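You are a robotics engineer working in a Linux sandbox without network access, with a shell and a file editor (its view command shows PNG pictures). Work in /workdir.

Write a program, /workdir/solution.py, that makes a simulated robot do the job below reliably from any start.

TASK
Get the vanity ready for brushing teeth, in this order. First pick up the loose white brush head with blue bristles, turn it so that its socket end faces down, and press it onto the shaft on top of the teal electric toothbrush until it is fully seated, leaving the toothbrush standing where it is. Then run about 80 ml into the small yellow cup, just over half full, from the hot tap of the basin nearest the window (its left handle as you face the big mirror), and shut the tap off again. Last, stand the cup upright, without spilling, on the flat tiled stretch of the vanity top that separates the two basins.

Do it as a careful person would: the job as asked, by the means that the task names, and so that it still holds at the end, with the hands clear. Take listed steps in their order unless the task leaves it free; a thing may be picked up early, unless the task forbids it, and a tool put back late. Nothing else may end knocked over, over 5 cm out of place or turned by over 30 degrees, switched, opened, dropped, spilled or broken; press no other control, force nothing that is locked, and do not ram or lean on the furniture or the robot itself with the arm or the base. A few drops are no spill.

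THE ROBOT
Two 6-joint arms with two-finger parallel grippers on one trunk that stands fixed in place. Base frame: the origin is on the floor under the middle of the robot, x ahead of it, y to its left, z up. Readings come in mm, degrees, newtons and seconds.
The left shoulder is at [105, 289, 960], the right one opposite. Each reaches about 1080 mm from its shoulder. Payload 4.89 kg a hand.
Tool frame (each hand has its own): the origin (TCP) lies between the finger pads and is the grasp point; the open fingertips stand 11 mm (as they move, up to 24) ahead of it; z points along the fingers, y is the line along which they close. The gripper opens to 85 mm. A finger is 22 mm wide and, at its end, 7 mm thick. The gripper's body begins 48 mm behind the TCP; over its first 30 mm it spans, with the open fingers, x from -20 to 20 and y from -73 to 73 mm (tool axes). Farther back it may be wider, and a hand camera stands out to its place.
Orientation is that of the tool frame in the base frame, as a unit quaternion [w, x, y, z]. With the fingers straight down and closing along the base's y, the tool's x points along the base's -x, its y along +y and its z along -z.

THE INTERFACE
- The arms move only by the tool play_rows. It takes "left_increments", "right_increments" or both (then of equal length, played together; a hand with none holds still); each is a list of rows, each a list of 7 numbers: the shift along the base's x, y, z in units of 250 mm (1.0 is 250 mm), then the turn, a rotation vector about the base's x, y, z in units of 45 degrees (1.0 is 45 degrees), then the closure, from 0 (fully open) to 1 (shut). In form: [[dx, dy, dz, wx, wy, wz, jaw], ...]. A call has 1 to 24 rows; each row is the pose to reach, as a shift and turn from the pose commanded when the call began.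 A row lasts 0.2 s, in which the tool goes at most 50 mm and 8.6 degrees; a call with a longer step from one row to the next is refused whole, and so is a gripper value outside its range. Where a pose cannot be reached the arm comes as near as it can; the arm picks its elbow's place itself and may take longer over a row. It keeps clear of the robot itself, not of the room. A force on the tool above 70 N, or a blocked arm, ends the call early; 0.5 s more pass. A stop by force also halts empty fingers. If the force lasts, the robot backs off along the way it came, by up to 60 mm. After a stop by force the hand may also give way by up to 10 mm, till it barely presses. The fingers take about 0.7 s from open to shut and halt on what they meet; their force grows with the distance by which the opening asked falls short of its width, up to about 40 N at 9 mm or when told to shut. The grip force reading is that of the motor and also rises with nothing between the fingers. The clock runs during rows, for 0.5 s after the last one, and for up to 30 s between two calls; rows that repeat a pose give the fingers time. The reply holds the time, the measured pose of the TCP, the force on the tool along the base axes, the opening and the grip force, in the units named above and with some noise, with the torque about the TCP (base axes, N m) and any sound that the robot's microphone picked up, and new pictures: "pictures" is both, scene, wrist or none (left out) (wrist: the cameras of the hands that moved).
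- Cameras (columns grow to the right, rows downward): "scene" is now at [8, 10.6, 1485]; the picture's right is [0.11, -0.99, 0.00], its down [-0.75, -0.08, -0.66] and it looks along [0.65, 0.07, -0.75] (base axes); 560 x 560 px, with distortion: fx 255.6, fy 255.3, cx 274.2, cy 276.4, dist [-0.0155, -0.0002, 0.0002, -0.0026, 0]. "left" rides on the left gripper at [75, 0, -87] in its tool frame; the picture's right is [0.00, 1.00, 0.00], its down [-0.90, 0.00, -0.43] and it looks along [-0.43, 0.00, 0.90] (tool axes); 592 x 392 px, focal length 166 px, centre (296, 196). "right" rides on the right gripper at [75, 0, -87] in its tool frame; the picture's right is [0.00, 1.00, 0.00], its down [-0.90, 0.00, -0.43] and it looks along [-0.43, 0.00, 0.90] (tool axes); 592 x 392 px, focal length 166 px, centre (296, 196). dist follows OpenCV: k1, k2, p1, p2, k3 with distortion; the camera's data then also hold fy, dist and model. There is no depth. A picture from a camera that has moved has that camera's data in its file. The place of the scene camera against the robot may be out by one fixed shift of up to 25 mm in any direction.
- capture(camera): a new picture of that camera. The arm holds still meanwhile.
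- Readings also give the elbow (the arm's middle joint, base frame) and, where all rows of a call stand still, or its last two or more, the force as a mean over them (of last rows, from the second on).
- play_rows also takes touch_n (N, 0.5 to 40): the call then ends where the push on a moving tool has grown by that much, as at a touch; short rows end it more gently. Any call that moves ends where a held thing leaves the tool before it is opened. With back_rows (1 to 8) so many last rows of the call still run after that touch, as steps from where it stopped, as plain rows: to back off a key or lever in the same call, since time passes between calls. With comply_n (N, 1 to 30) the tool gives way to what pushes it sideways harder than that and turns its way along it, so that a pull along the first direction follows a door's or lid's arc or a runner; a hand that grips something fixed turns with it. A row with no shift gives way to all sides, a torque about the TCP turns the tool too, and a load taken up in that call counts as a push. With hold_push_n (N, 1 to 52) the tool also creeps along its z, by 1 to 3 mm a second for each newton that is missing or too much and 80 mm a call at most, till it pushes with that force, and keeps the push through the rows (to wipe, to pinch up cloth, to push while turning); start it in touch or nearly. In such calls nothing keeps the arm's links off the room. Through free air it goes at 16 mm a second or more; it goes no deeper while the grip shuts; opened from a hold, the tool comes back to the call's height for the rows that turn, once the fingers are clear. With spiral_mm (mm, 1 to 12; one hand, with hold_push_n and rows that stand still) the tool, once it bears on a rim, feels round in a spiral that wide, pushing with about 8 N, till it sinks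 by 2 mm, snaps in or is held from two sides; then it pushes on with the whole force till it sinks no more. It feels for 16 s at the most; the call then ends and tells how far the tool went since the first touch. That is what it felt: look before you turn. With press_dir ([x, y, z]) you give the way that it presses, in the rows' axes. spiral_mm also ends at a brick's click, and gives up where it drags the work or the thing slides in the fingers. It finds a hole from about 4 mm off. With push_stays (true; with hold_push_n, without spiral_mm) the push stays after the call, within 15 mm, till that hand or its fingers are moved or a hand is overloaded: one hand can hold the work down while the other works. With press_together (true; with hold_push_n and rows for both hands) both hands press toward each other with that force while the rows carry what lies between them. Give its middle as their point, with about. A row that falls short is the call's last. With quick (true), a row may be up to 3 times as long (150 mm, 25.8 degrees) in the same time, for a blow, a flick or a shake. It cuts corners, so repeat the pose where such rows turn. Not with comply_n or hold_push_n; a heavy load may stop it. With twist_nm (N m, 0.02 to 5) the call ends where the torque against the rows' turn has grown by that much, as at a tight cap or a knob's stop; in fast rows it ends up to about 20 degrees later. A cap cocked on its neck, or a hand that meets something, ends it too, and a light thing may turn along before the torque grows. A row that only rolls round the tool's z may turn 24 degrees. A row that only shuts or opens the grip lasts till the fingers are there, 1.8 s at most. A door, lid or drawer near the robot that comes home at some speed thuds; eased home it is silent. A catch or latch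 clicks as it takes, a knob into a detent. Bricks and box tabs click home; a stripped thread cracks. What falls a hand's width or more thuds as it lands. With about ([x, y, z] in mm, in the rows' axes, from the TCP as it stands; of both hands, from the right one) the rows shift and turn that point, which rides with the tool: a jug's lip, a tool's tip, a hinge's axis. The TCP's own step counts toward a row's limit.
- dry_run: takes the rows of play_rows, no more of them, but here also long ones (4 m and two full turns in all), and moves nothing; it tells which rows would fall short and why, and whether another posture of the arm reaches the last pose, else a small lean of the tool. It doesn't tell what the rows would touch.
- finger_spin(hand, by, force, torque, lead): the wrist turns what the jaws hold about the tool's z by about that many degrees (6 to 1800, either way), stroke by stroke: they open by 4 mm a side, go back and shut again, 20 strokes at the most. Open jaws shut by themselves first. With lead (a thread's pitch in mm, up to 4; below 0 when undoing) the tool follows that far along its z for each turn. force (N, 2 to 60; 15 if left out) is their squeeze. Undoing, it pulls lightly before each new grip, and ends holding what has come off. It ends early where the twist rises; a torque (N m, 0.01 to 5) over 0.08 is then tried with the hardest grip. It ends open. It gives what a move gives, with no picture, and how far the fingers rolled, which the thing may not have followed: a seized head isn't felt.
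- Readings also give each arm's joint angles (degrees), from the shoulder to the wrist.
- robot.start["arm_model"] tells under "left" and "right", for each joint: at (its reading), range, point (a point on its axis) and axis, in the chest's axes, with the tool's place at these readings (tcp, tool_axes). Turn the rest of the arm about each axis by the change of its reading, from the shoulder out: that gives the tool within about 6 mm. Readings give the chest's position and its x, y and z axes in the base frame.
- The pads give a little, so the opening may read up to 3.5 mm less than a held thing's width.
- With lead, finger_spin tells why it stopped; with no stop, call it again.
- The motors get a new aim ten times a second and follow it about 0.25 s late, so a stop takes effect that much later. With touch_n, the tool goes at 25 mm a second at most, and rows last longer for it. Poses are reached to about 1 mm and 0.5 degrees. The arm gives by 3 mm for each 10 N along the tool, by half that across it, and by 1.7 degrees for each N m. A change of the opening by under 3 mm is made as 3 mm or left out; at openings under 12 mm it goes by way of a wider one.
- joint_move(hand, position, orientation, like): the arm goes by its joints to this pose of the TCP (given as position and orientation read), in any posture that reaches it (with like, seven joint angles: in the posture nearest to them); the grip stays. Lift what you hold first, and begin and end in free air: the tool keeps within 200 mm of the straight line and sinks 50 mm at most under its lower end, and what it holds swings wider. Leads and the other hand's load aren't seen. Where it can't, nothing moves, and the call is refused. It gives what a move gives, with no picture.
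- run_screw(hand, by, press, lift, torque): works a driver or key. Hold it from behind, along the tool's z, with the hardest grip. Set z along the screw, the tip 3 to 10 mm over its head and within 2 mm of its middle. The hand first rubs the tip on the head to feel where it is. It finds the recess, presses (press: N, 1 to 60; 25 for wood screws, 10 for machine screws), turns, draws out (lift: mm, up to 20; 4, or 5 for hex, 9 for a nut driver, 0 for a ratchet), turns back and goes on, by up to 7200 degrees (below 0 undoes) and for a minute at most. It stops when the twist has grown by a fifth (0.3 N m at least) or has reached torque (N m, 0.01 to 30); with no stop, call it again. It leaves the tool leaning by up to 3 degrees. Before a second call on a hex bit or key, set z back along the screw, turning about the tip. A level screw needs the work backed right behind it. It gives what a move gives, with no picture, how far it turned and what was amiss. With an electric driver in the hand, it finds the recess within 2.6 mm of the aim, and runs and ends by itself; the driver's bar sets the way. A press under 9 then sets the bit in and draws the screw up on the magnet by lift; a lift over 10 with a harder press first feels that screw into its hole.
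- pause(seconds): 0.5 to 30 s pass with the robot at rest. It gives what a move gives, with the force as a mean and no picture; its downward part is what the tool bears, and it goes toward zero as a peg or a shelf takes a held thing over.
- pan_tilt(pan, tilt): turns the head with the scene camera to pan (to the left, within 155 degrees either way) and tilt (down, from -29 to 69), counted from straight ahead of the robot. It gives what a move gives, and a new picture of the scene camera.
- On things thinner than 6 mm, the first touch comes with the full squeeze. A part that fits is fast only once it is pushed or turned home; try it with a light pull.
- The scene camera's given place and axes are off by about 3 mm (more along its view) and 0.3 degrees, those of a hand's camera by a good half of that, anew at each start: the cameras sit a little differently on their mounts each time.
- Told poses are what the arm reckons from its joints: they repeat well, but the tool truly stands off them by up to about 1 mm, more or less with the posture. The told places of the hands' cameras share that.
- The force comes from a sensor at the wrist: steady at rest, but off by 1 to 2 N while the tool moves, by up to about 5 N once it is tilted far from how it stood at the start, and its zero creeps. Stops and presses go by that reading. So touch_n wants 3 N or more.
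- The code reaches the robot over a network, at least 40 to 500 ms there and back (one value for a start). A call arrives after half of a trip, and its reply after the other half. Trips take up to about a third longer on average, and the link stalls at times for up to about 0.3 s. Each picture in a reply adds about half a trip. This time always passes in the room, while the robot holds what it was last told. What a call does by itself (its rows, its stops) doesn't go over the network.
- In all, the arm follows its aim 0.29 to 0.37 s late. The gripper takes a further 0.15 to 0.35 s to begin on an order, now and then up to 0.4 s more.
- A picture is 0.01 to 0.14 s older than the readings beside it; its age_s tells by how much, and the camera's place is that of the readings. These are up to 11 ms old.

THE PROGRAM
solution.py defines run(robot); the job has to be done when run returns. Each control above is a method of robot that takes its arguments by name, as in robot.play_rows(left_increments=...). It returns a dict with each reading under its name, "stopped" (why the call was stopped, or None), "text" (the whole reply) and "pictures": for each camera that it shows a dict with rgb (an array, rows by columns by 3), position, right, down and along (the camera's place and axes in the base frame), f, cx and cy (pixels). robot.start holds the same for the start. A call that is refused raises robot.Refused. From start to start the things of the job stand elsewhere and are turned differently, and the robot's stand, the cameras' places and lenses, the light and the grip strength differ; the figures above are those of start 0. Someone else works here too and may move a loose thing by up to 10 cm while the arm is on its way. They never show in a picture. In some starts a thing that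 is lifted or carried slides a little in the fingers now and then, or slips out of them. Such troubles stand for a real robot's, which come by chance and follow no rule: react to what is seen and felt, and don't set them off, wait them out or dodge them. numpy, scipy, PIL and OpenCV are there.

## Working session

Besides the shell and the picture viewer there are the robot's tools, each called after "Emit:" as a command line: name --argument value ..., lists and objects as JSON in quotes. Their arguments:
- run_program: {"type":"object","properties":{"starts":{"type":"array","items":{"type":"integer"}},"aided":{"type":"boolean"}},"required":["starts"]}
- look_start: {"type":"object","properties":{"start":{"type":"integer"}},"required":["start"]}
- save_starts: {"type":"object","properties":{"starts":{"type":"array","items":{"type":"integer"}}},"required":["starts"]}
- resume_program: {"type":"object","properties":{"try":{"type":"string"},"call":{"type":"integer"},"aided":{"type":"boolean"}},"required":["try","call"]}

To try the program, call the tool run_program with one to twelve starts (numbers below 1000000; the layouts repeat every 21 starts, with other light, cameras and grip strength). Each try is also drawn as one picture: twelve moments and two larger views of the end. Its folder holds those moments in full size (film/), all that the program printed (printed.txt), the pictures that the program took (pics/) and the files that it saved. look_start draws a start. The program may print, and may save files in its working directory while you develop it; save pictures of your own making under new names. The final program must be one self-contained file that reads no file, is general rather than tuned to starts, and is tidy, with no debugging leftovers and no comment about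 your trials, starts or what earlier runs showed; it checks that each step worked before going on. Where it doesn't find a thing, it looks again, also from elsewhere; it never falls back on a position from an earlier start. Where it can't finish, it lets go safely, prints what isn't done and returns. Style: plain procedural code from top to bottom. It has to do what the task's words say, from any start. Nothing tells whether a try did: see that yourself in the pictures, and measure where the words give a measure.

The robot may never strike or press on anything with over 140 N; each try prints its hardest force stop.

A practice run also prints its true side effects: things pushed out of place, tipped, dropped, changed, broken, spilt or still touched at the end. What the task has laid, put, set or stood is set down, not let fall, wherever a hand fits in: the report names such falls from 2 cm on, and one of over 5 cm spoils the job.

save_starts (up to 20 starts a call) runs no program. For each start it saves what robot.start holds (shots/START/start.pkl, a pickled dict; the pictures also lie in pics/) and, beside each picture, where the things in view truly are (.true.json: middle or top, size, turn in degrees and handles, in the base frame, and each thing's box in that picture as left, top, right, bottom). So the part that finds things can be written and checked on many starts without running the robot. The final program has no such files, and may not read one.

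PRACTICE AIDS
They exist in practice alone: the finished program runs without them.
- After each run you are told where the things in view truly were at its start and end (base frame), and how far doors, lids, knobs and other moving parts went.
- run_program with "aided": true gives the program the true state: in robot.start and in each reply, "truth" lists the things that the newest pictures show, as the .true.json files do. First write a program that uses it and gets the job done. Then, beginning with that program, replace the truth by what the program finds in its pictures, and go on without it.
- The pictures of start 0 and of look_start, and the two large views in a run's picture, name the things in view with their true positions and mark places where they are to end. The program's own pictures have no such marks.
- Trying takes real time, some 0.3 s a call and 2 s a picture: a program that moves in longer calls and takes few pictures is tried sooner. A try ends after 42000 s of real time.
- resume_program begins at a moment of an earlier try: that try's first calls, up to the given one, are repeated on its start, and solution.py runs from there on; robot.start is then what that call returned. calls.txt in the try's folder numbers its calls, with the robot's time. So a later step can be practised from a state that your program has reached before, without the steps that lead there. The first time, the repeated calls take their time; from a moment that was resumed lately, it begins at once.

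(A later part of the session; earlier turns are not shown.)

View /workdir/pics/scenes0.png

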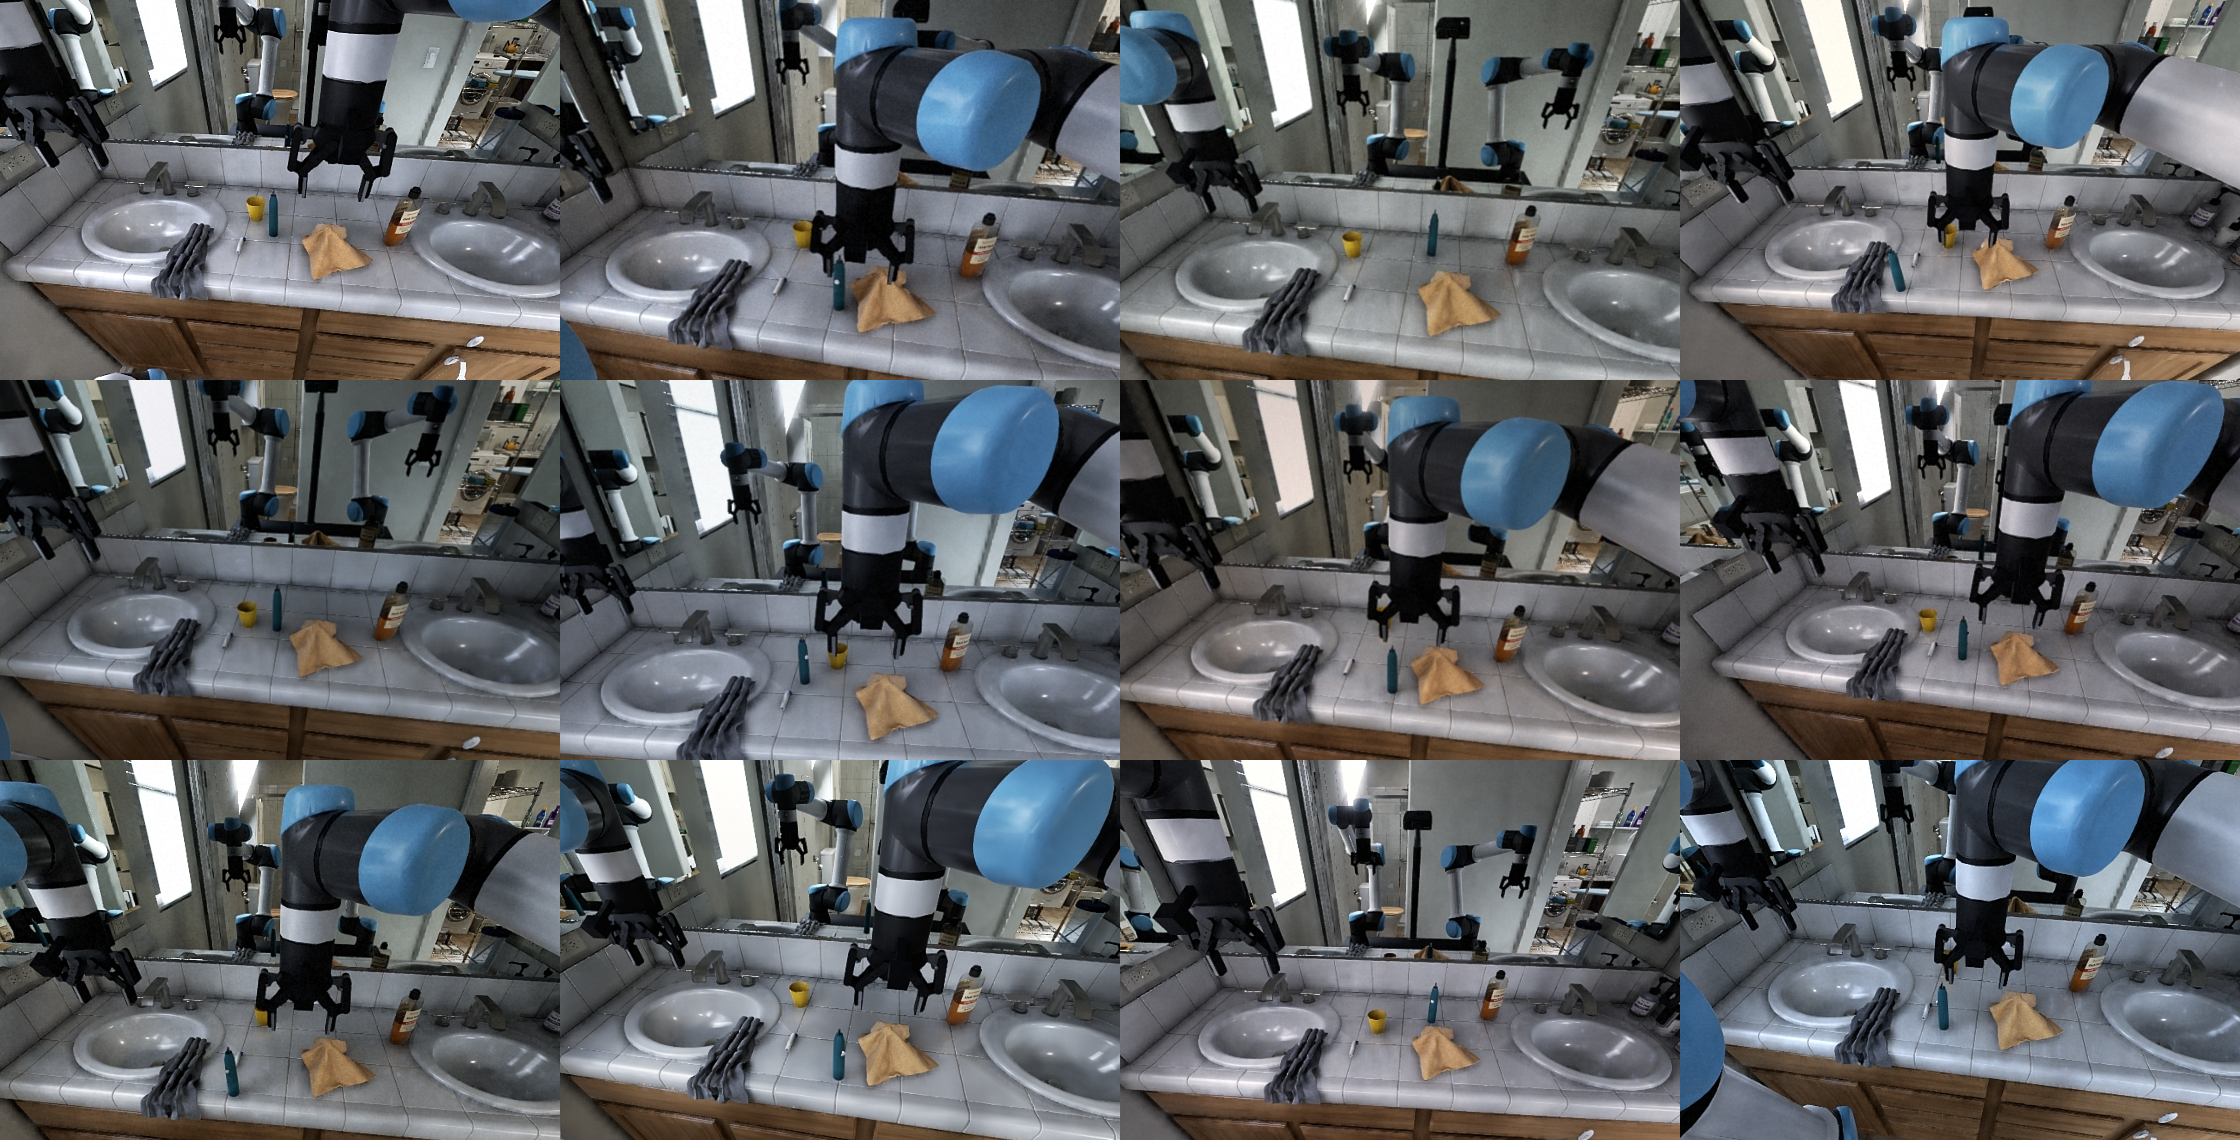

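View /workdir/pics/scenes1.png

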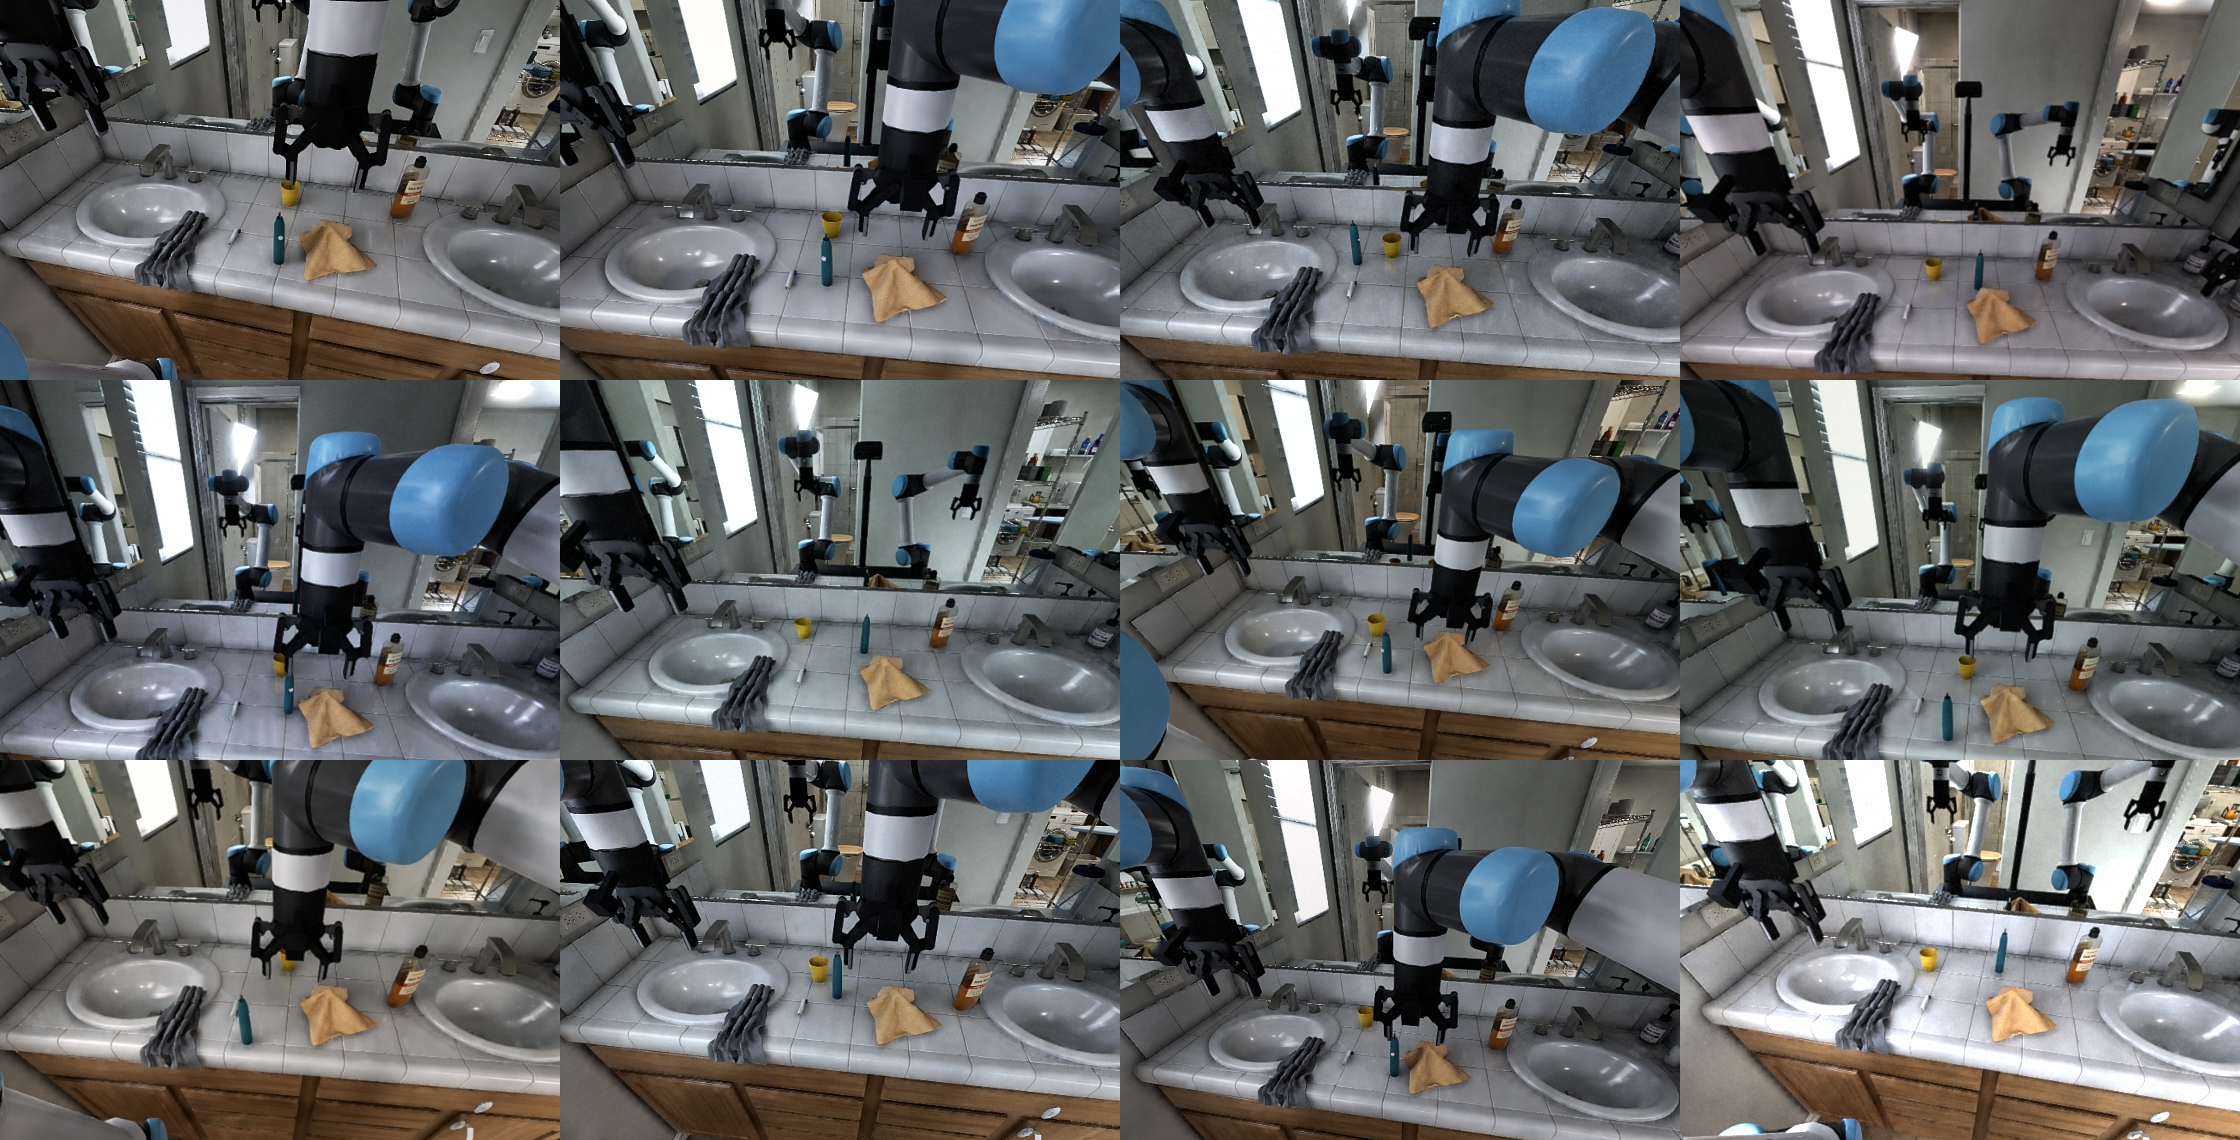

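```bash
mkdir -p /workdir/dev; cd /workdir; cat > dev/lib0.py <<'E'
import numpy as np, cv2, pickle
from scipy.spatial.transform import Rotation as Rot
S={}
def quat(q): return Rot.from_quat([q[1],q[2],q[3],q[0]]).as_matrix()
def rv(v): return Rot.from_rotvec(np.radians(v)).as_matrix()
DOWN=np.diag([-1.,1,-1])
def ori(yaw=0,pitch=0,roll=0):
    # pitch: fingers lean toward heading
    return rv([0,0,yaw])@rv([0,-pitch,0])@DOWN@rv([0,0,roll])
def init(robot):
    S['r']=robot; S['last']=robot.start; S['log']=[]
    for h in ('left','right'):
        S[h]=[np.array(robot.start[h+'_position'],float),quat(robot.start[h+'_orientation']),0.0]
def meas(h):
    r=S['last']; return np.array(r[h+'_position'],float),quat(r[h+'_orientation'])
def go(h,p=None,R=None,jaw=None,v=45,w=8,hold=0,**kw):
    p0,R0,j0=S[h]
    p=p0 if p is None else np.array(p,float); R=R0 if R is None else R; jaw=j0 if jaw is None else jaw
    d=p-p0; a=Rot.from_matrix(R@R0.T).as_rotvec(degrees=True)
    n=max(1,int(np.ceil(max(np.linalg.norm(d)/v,np.linalg.norm(a)/w))))
    fr=[(i+1)/n for i in range(n)]+[1]*hold; done=0
    while fr:
        c,fr=fr[:24],fr[24:]
        rows=[[*map(float,(f-done)*d/250),*map(float,(f-done)*a/45),float(jaw)] for f in c]
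        r=S['r'].play_rows(**{h+'_increments':rows},**kw); S['last']=r; done=c[-1]
        if r['stopped']:
            print('STOP',h,r['stopped']); S[h]=[*meas(h),jaw]; return r
    S[h]=[p,R,jaw]
    e=np.linalg.norm(meas(h)[0]-p)
    if e>3: print('short',h,p,meas(h)[0],r['text'])
    return r
def snap(c,name=''):
    r=S['r'].capture(camera=c); pic=r['pictures'][c]
    S['log'].append((name,c,pic,{k:v for k,v in S['last'].items() if k!='pictures'},r.get('truth')))
    return pic
def dump(n='log.pkl'): pickle.dump(S['log'],open(n,'wb'))
def truth(name,r=None):
    for t in (r or S['last']).get('truth',[]):
        if t['name']==name: return t
E
cat > dev/e1.py <<'E'
def run(robot):
    init(robot)
    print([m for m in dir(robot) if not m.startswith('_')])
    print(robot.start.get('truth'))
    go('right',[400,-400,1260])
    go('left',[640,500,1150]); snap('left','basin')
    go('left',[800,520,1100]); snap('left','tap')
    go('left',[780,600,1060],ori(0,20)); r=robot.capture(camera='left'); print(r['text']); print(r.keys()); snap('left','hot')
    go('left',[740,520,1000],ori(0,45)); snap('left','spout')
    go('left',[640,500,1200],ori(0,0))
    go('left',[615,187,1200],ori(0,0)); snap('left','over')
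    go('left',[615,200,1010],ori(0,0)); snap('left','head')
    go('left',[615,190,950],ori(0,0)); snap('left','head2')
    go('left',[615,200,1200],ori(0,0))
    go('left',[500,400,1250],ori(0,0))
    go('right',[500,-100,1260],ori(30,0))
    go('right',[600,40,1150],ori(30,60,180)) if False else None
    go('right',[620,50,1130],ori(30,60)); snap('right','tb')
    go('right',[650,67,1120],ori(30,45)); snap('right','tb2')
    go('right',[688,89,1130],ori(30,0)); snap('right','tb3')
    snap('scene')
    for l in S['log']: print(l[0],l[4])
    dump()
E
cat dev/lib0.py dev/e1.py > solution.py
```

```text
(no output)
```

Emit:
run_program --starts '[0]' --aided true

```text
start 0: the program ran to its end; ended at 32 s after 27 calls; force stops 0; side effects: none; picture: runs/004_start0/film.png
truly, at the start (base frame, mm): electric toothbrush middle [688.0, 89.0, 996.0], turned 119.0 degrees; rinse cup middle [775.0, 161.0, 948.0], turned 59.0 degrees; vanity top top [720.0, -60.0, 913.0], turned 0.0 degrees; grey cleaning cloth middle [529.0, 337.0, 926.0], its own corners [[425.0, 253.0, 867.0], [670.0, 289.0, 933.0], [667.0, 368.0, 895.0], [413.0, 414.0, 874.0]], 36% lying open; orange cleaning cloth middle [627.0, -101.0, 945.0], its own corners [[594.0, -234.0, 916.0], [742.0, -111.0, 916.0], [684.0, -11.0, 916.0], [494.0, -50.0, 916.0]], 57% lying open; dish soap bottle lid middle [694.0, -312.0, 1107.0], turned to -0.0 degrees (shut 0.0, open 150.0)
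truly, at the end (base frame, mm): electric toothbrush middle [688.0, 89.0, 996.0], turned 119.0 degrees; rinse cup middle [775.0, 161.0, 948.0], turned 59.0 degrees; vanity top top [720.0, -60.0, 913.0], turned 0.0 degrees; worn toothbrush head middle [615.0, 187.0, 920.0], turned 90.0 degrees; orange cleaning cloth middle [627.0, -101.0, 945.0], its own corners [[594.0, -234.0, 916.0], [742.0, -111.0, 916.0], [684.0, -11.0, 916.0], [494.0, -50.0, 916.0]], 57% lying open; grey cleaning cloth middle [529.0, 337.0, 926.0], its own corners [[425.0, 253.0, 867.0], [670.0, 289.0, 933.0], [667.0, 368.0, 895.0], [413.0, 414.0, 874.0]], 36% lying open; dish soap bottle middle [695.0, -312.0, 1008.0], turned -62.0 degrees; window side cold tap middle [888.0, 424.0, 959.0], turned to 0.0 degrees (shut 0.0, open 80.0)
truly, parts that move: dish soap bottle lid turns from 0 (shut) to 150 (open) degrees: -0 at the start, -0 to -0 on the way, -0 at the end; window side cold tap turns from 0 (shut) to 80 (open) degrees: 0 at the start, 0 to 0 on the way, 0 at the end; window side hot tap turns from 0 (shut) to 80 (open) degrees: 0 at the start, 0 to 0 on the way, 0 at the end; window side drain stopper slides from 0 (shut) to 8 (open) mm: 0 at the start, 0 to 0 on the way, 0 at the end; electric toothbrush start button slides from 0 (shut) to 2 (open) mm: -0 at the start, -0 to -0 on the way, -0 at the end; window side top vanity drawer slides from 0 (shut) to 350 (open) mm: 0 at the start, 0 to 0 on the way, 0 at the end
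.0, 916.0], [494.0, -50.0, 916.0]], 'lies_open': 0.57}, {'name': 'grey cleaning cloth', 'centre': [529.0, 337.0, 926.0], 'corners': [[413.0, 414.0, 874.0], [426.0, 252.0, 877.0], [670.0, 289.0, 933.0], [667.0, 368.0, 895.0]], 'top_z': 952.0, 'own_corners': [[425.0, 253.0, 867.0], [670.0, 289.0, 933.0], [667.0, 368.0, 895.0], [413.0, 414.0, 874.0]], 'lies_open': 0.36}, {'name': 'dish soap bottle lid', 'centre': [694.0, -312.0, 1107.0], 'handles': [[683.0, -319.0, 1109.0]], 'moves': 'turns', 'axis': [-0.47, 0.88, 0.0], 'pivot': [706.0, -306.0, 1104.0], 'now': -0.0, 'shut_open': [0.0, 150.0]}, {'name': 'dish soap bottle', 'centre': [695.0, -312.0, 1008.0], 'size': [74.0, 48.0, 190.0], 'yaw': -62.0, 'tilt': 0, 'foot_top_z': [913.0, 1103.0]}, {'name': 'window side cold tap', 'centre': [888.0, 424.0, 959.0], 'handles': [[888.0, 388.0, 969.0]], 'moves': 'turns', 'axis': [0.0, 0.0, -1.0], 'pivot': [888.0, 433.0, 955.0], 'now': 0.0, 'shut_open': [0.0, 80.0]}]
 [{'name': 'electric toothbrush', 'centre': [688.0, 89.0, 996.0], 'size': [31.0, 31.0, 166.0], 'yaw': 119.0, 'tilt': 0, 'foot_top_z': [913.0, 1079.0]}, {'name': 'rinse cup', 'centre': [775.0, 161.0, 948.0], 'size': [66.0, 66.0, 70.0], 'yaw': 59.0, 'tilt': 0, 'foot_top_z': [913.0, 983.0]}, {'name': 'vanity top', 'top': [720.0, -60.0, 913.0], 'size': [480.0, 560.0], 'yaw': 0.0}, {'name': 'worn toothbrush head', 'centre': [615.0, 187.0, 920.0], 'size': [14.0, 19.0, 70.0], 'yaw': 90.0, 'tilt': 90, 'foot_top_z': [912.0, 928.0]}, {'name': 'orange cleaning cloth', 'centre': [627.0, -101.0, 945.0], 'corners': [[684.0, -11.0, 916.0], [494.0, -50.0, 916.0], [594.0, -234.0, 916.0], [742.0, -111.0, 916.0]], 'top_z': 1005.0, 'own_corners': [[594.0, -234.0, 916.0], [742.0, -111.0, 916.0], [684.0, -11.0, 916.0], [494.0, -50.0, 916.0]], 'lies_open':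 0.57}, {'name': 'grey cleaning cloth', 'centre': [529.0, 337.0, 926.0], 'corners': [[413.0, 414.0, 874.0], [426.0, 252.0, 877.0], [670.0, 289.0, 933.0], [667.0, 368.0, 895.0]], 'top_z': 952.0, 'own_corners': [[425.0, 253.0, 867.0], [670.0, 289.0, 933.0], [667.0, 368.0, 895.0], [413.0, 414.0, 874.0]], 'lies_open': 0.36}, {'name': 'dish soap bottle', 'centre': [695.0, -312.0, 1008.0], 'size': [74.0, 48.0, 190.0], 'yaw': -62.0, 'tilt': 0, 'foot_top_z': [913.0, 1103.0]}, {'name': 'window side cold tap', 'centre': [888.0, 424.0, 959.0], 'handles': [[888.0, 388.0, 969.0]], 'moves': 'turns', 'axis': [0.0, 0.0, -1.0], 'pivot': [888.0, 433.0, 955.0], 'now': 0.0, 'shut_open': [0.0, 80.0]}]
```

```bash
cd /workdir; ls runs/004_start0 runs/004_start0/pics; cat runs/004_start0/calls.txt | cut -c1-150; head -c 3500 runs/004_start0/printed.txt; grep -o "{'name': 'window side hot[^}]*}" runs/004_start0/printed.txt | head -1; grep -o "'name': '[^']*'" runs/004_start0/printed.txt | sort | uniq -c
cat > dev/mont.py <<'E'
import sys,glob
from PIL import Image
def mont(files,out,cols=2,sc=1.5,crop=None):
    ims=[Image.open(f).convert('RGB') for f in files]
    if crop: ims=[i.crop(crop) for i in ims]
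    ims=[i.resize((int(i.width*sc),int(i.height*sc)),Image.BICUBIC) for i in ims]
    w=max(i.width for i in ims);h=max(i.height for i in ims)
    M=Image.new('RGB',(w*cols,h*((len(ims)+cols-1)//cols)))
    for k,i in enumerate(ims): M.paste(i,((k%cols)*w,(k//cols)*h))
    M.save(out)
if __name__=='__main__':
    out,cols,sc=sys.argv[1],int(sys.argv[2]),float(sys.argv[3]); a=sys.argv[4:]; crop=None
    if a[0].startswith('crop='): crop=tuple(map(int,a[0][5:].split(','))); a=a[1:]
    mont(a,out,cols,sc,crop)
E
```

```text
runs/004_start0:
calls.txt
film
film.png
log.pkl
pics
printed.txt
solution.py

runs/004_start0/pics:
000_left.json
000_left.png
000_right.json
000_right.png
000_scene.json
000_scene.png
003_left.json
003_left.png
006_left.json
006_left.png
008_left.json
008_left.png
009_left.json
009_left.png
011_left.json
011_left.png
015_left.json
015_left.png
018_left.json
018_left.png
020_left.json
020_left.png
026_right.json
026_right.png
029_right.json
029_right.png
031_right.json
031_right.png
032_scene.json
032_scene.png
1 2.3 s play_rows
2 4.5 s play_rows
3 4.6 s capture
4 7.0 s play_rows
5 7.1 s capture
6 9.3 s play_rows
7 9.4 s capture
8 9.6 s capture
9 12.0 s play_rows
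10 12.1 s capture
11 14.1 s play_rows
12 16.2 s play_rows
13 16.3 s capture
14 18.1 s play_rows
15 18.2 s capture
16 19.3 s play_rows
17 19.4 s capture
18 21.5 s play_rows
19 23.4 s play_rows
20 25.8 s play_rows
21 28.1 s play_rows
22 28.3 s capture
23 29.5 s play_rows
24 29.6 s capture
25 31.9 s play_rows
26 32.0 s capture
27 32.3 s capture
['Refused', 'start']
[{'name': 'electric toothbrush', 'centre': [688.0, 89.0, 996.0], 'size': [31.0, 31.0, 166.0], 'yaw': 119.0, 'tilt': 0, 'foot_top_z': [913.0, 1079.0]}, {'name': 'rinse cup', 'centre': [775.0, 161.0, 948.0], 'size': [66.0, 66.0, 70.0], 'yaw': 59.0, 'tilt': 0, 'foot_top_z': [913.0, 983.0]}, {'name': 'vanity top', 'top': [720.0, -60.0, 913.0], 'size': [480.0, 560.0], 'yaw': 0.0}, {'name': 'grey cleaning cloth', 'centre': [529.0, 337.0, 926.0], 'corners': [[413.0, 414.0, 874.0], [426.0, 252.0, 877.0], [670.0, 289.0, 933.0], [667.0, 368.0, 895.0]], 'top_z': 952.0, 'own_corners': [[425.0, 253.0, 867.0], [670.0, 289.0, 933.0], [667.0, 368.0, 895.0], [413.0, 414.0, 874.0]], 'lies_open': 0.36}, {'name': 'orange cleaning cloth', 'centre': [627.0, -101.0, 945.0], 'corners': [[684.0, -11.0, 916.0], [494.0, -50.0, 916.0], [594.0, -234.0, 916.0], [742.0, -111.0, 916.0]], 'top_z': 1005.0, 'own_corners': [[594.0, -234.0, 916.0], [742.0, -111.0, 916.0], [684.0, -11.0, 916.0], [494.0, -50.0, 916.0]], 'lies_open': 0.57}, {'name': 'dish soap bottle lid', 'centre': [694.0, -312.0, 1107.0], 'handles': [[683.0, -319.0, 1109.0]], 'moves': 'turns', 'axis': [-0.47, 0.88, 0.0], 'pivot': [706.0, -306.0, 1104.0], 'now': -0.0, 'shut_open': [0.0, 150.0]}]
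taken
dict_keys(['stopped', 'text', 'taken', 'truth', 'pictures'])
basin [{'name': 'electric toothbrush', 'centre': [688.0, 89.0, 996.0], 'size': [31.0, 31.0, 166.0], 'yaw': 119.0, 'tilt': 0, 'foot_top_z': [913.0, 1079.0]}, {'name': 'rinse cup', 'centre': [775.0, 161.0, 948.0], 'size': [66.0, 66.0, 70.0], 'yaw': 59.0, 'tilt': 0, 'foot_top_z': [913.0, 983.0]}, {'name': 'grey cleaning cloth', 'centre': [529.0, 337.0, 926.0], 'corners': [[413.0, 414.0, 874.0], [426.0, 252.0, 877.0], [670.0, 289.0, 933.0], [667.0, 368.0, 895.0]], 'top_z': 952.0, 'own_corners': [[425.0, 253.0, 867.0], [670.0, 289.0, 933.0], [667.0, 368.0, 895.0], [413.0, 414.0, 874.0]], 'lies_open': 0.36}, {'name': 'window side cold tap', 'centre': [888.0, 424.0, 959.0], 'handles': [[888.0, 388.0, 969.0]], 'moves': 'turns', 'axis': [0.0, 0.0, -1.0], 'pivot': [888.0, 433.0, 955.0], 'now': 0.0, 'shut_open': [0.0, 80.0]}, {'name': 'window side hot tap', 'centre': [888.0, 642.0, 959.0], 'handles': [[888.0, 678.0, 969.0]], 'moves': 'turns', 'axis': [0.0, 0.0, 1.0], 'pivot': [888.0, 633.0, 955.0], 'now': 0.0, 'shut_open': [0.0, 80.0]}, {'name': 'dish soap bottle lid', 'centre': [694.0, -312.0, 1107.0], 'handles': [[683.0, -319.0, 1109.0]], 'moves': 'turns', 'axis': [-0.47, 0.88, 0.0], 'pivot': [706.0, -306.0, 1104.0], 'now': -0.0, 'shut_open': [0.0, 150.0]}, {'name': 'window side drain stopper', 'centre': [685.0, 515.0, 801.0], 'moves': 'slides', 'axis': [0.0, 0.0, -1.0], 'now': 0.0, 'shut_open': [0.0, 8.0]}, {'name': 'worn toothbrush head', 'centre': [615.0, 187.0, 920.0], 'size': [14.0, 19.0, 70.0], 'yaw': 90.0, 'tilt': 90, 'foot_top_z': [912.0, 928.0]}, {'name': 'dish soap bottle', 'centre': [695.0, -312.0, 1008.0], 'size': [74.0, 48.0, 190.0], 'yaw': -62.0, 'tilt': 0, 'foot_top_z': [913.0, 1103.0]}, {'name': 'electric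 toothbrush start button', 'centre': [702.0, 97.0, 1013.0], 'handles': [[704.0, 98.0, 1013.0]], 'moves': 'slides', 'axis': [-0.88, -0.48, 0.0], 'now': -0.0, 'shut_open': [0.0, 2.0]}]
tap [{'name': 'electric toothbrush', 'centre': [688.0, 89.0, 996.0], 'size': [31.0, 31.0, 166.0], 'yaw': 119.0, 'tilt': 0, 'foot_top_z': [913.0, 1079.0]}, {'name': 'rinse cup', 'centre': [775.0, 161.0, 948.0], 'size': [66.0, 66.0, 70.0], 'yaw':{'name': 'window side hot tap', 'centre': [888.0, 642.0, 959.0], 'handles': [[888.0, 678.0, 969.0]], 'moves': 'turns', 'axis': [0.0, 0.0, 1.0], 'pivot': [888.0, 633.0, 955.0], 'now': 0.0, 'shut_open': [0.0, 80.0]}
     11 'name': 'dish soap bottle lid'
     11 'name': 'dish soap bottle'
      1 'name': 'electric toothbrush start button'
     12 'name': 'electric toothbrush'
     12 'name': 'grey cleaning cloth'
      8 'name': 'orange cleaning cloth'
     12 'name': 'rinse cup'
      8 'name': 'vanity top'
      9 'name': 'window side cold tap'
      6 'name': 'window side drain stopper'
      4 'name': 'window side hot tap'
      2 'name': 'window side top vanity drawer'
     10 'name': 'worn toothbrush head'
```

View /workdir/runs/004_start0/film.png

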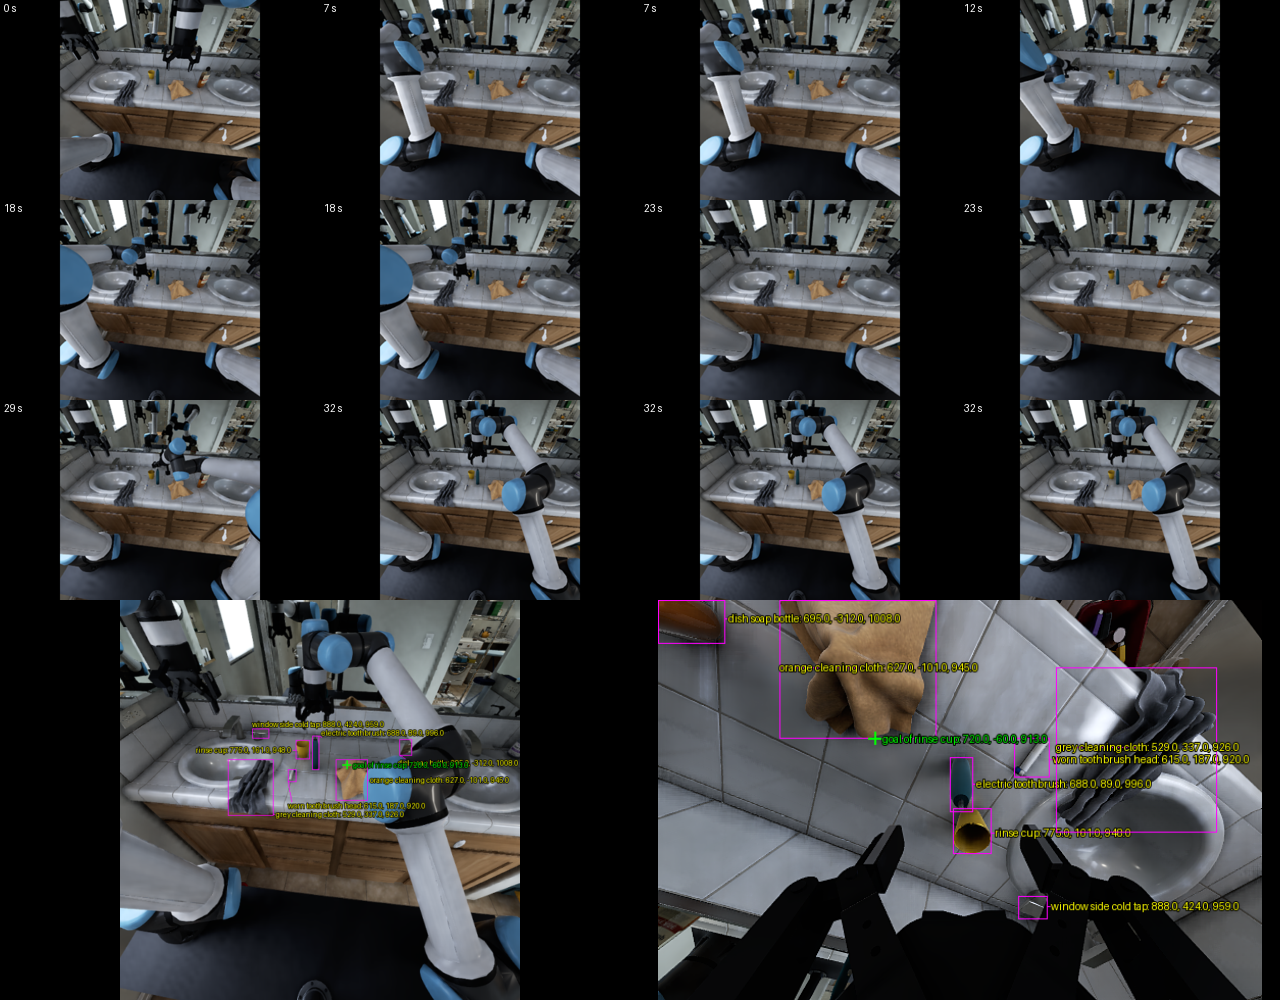

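```bash
cd /workdir; p=runs/004_start0/pics; python3 dev/mont.py pics/a.png 2 1.6 $p/003_left.png $p/006_left.png $p/009_left.png $p/011_left.png; python3 dev/mont.py pics/b.png 2 1.6 $p/015_left.png $p/018_left.png $p/020_left.png $p/026_right.png $p/029_right.png $p/031_right.png
```

```text
(no output)
```

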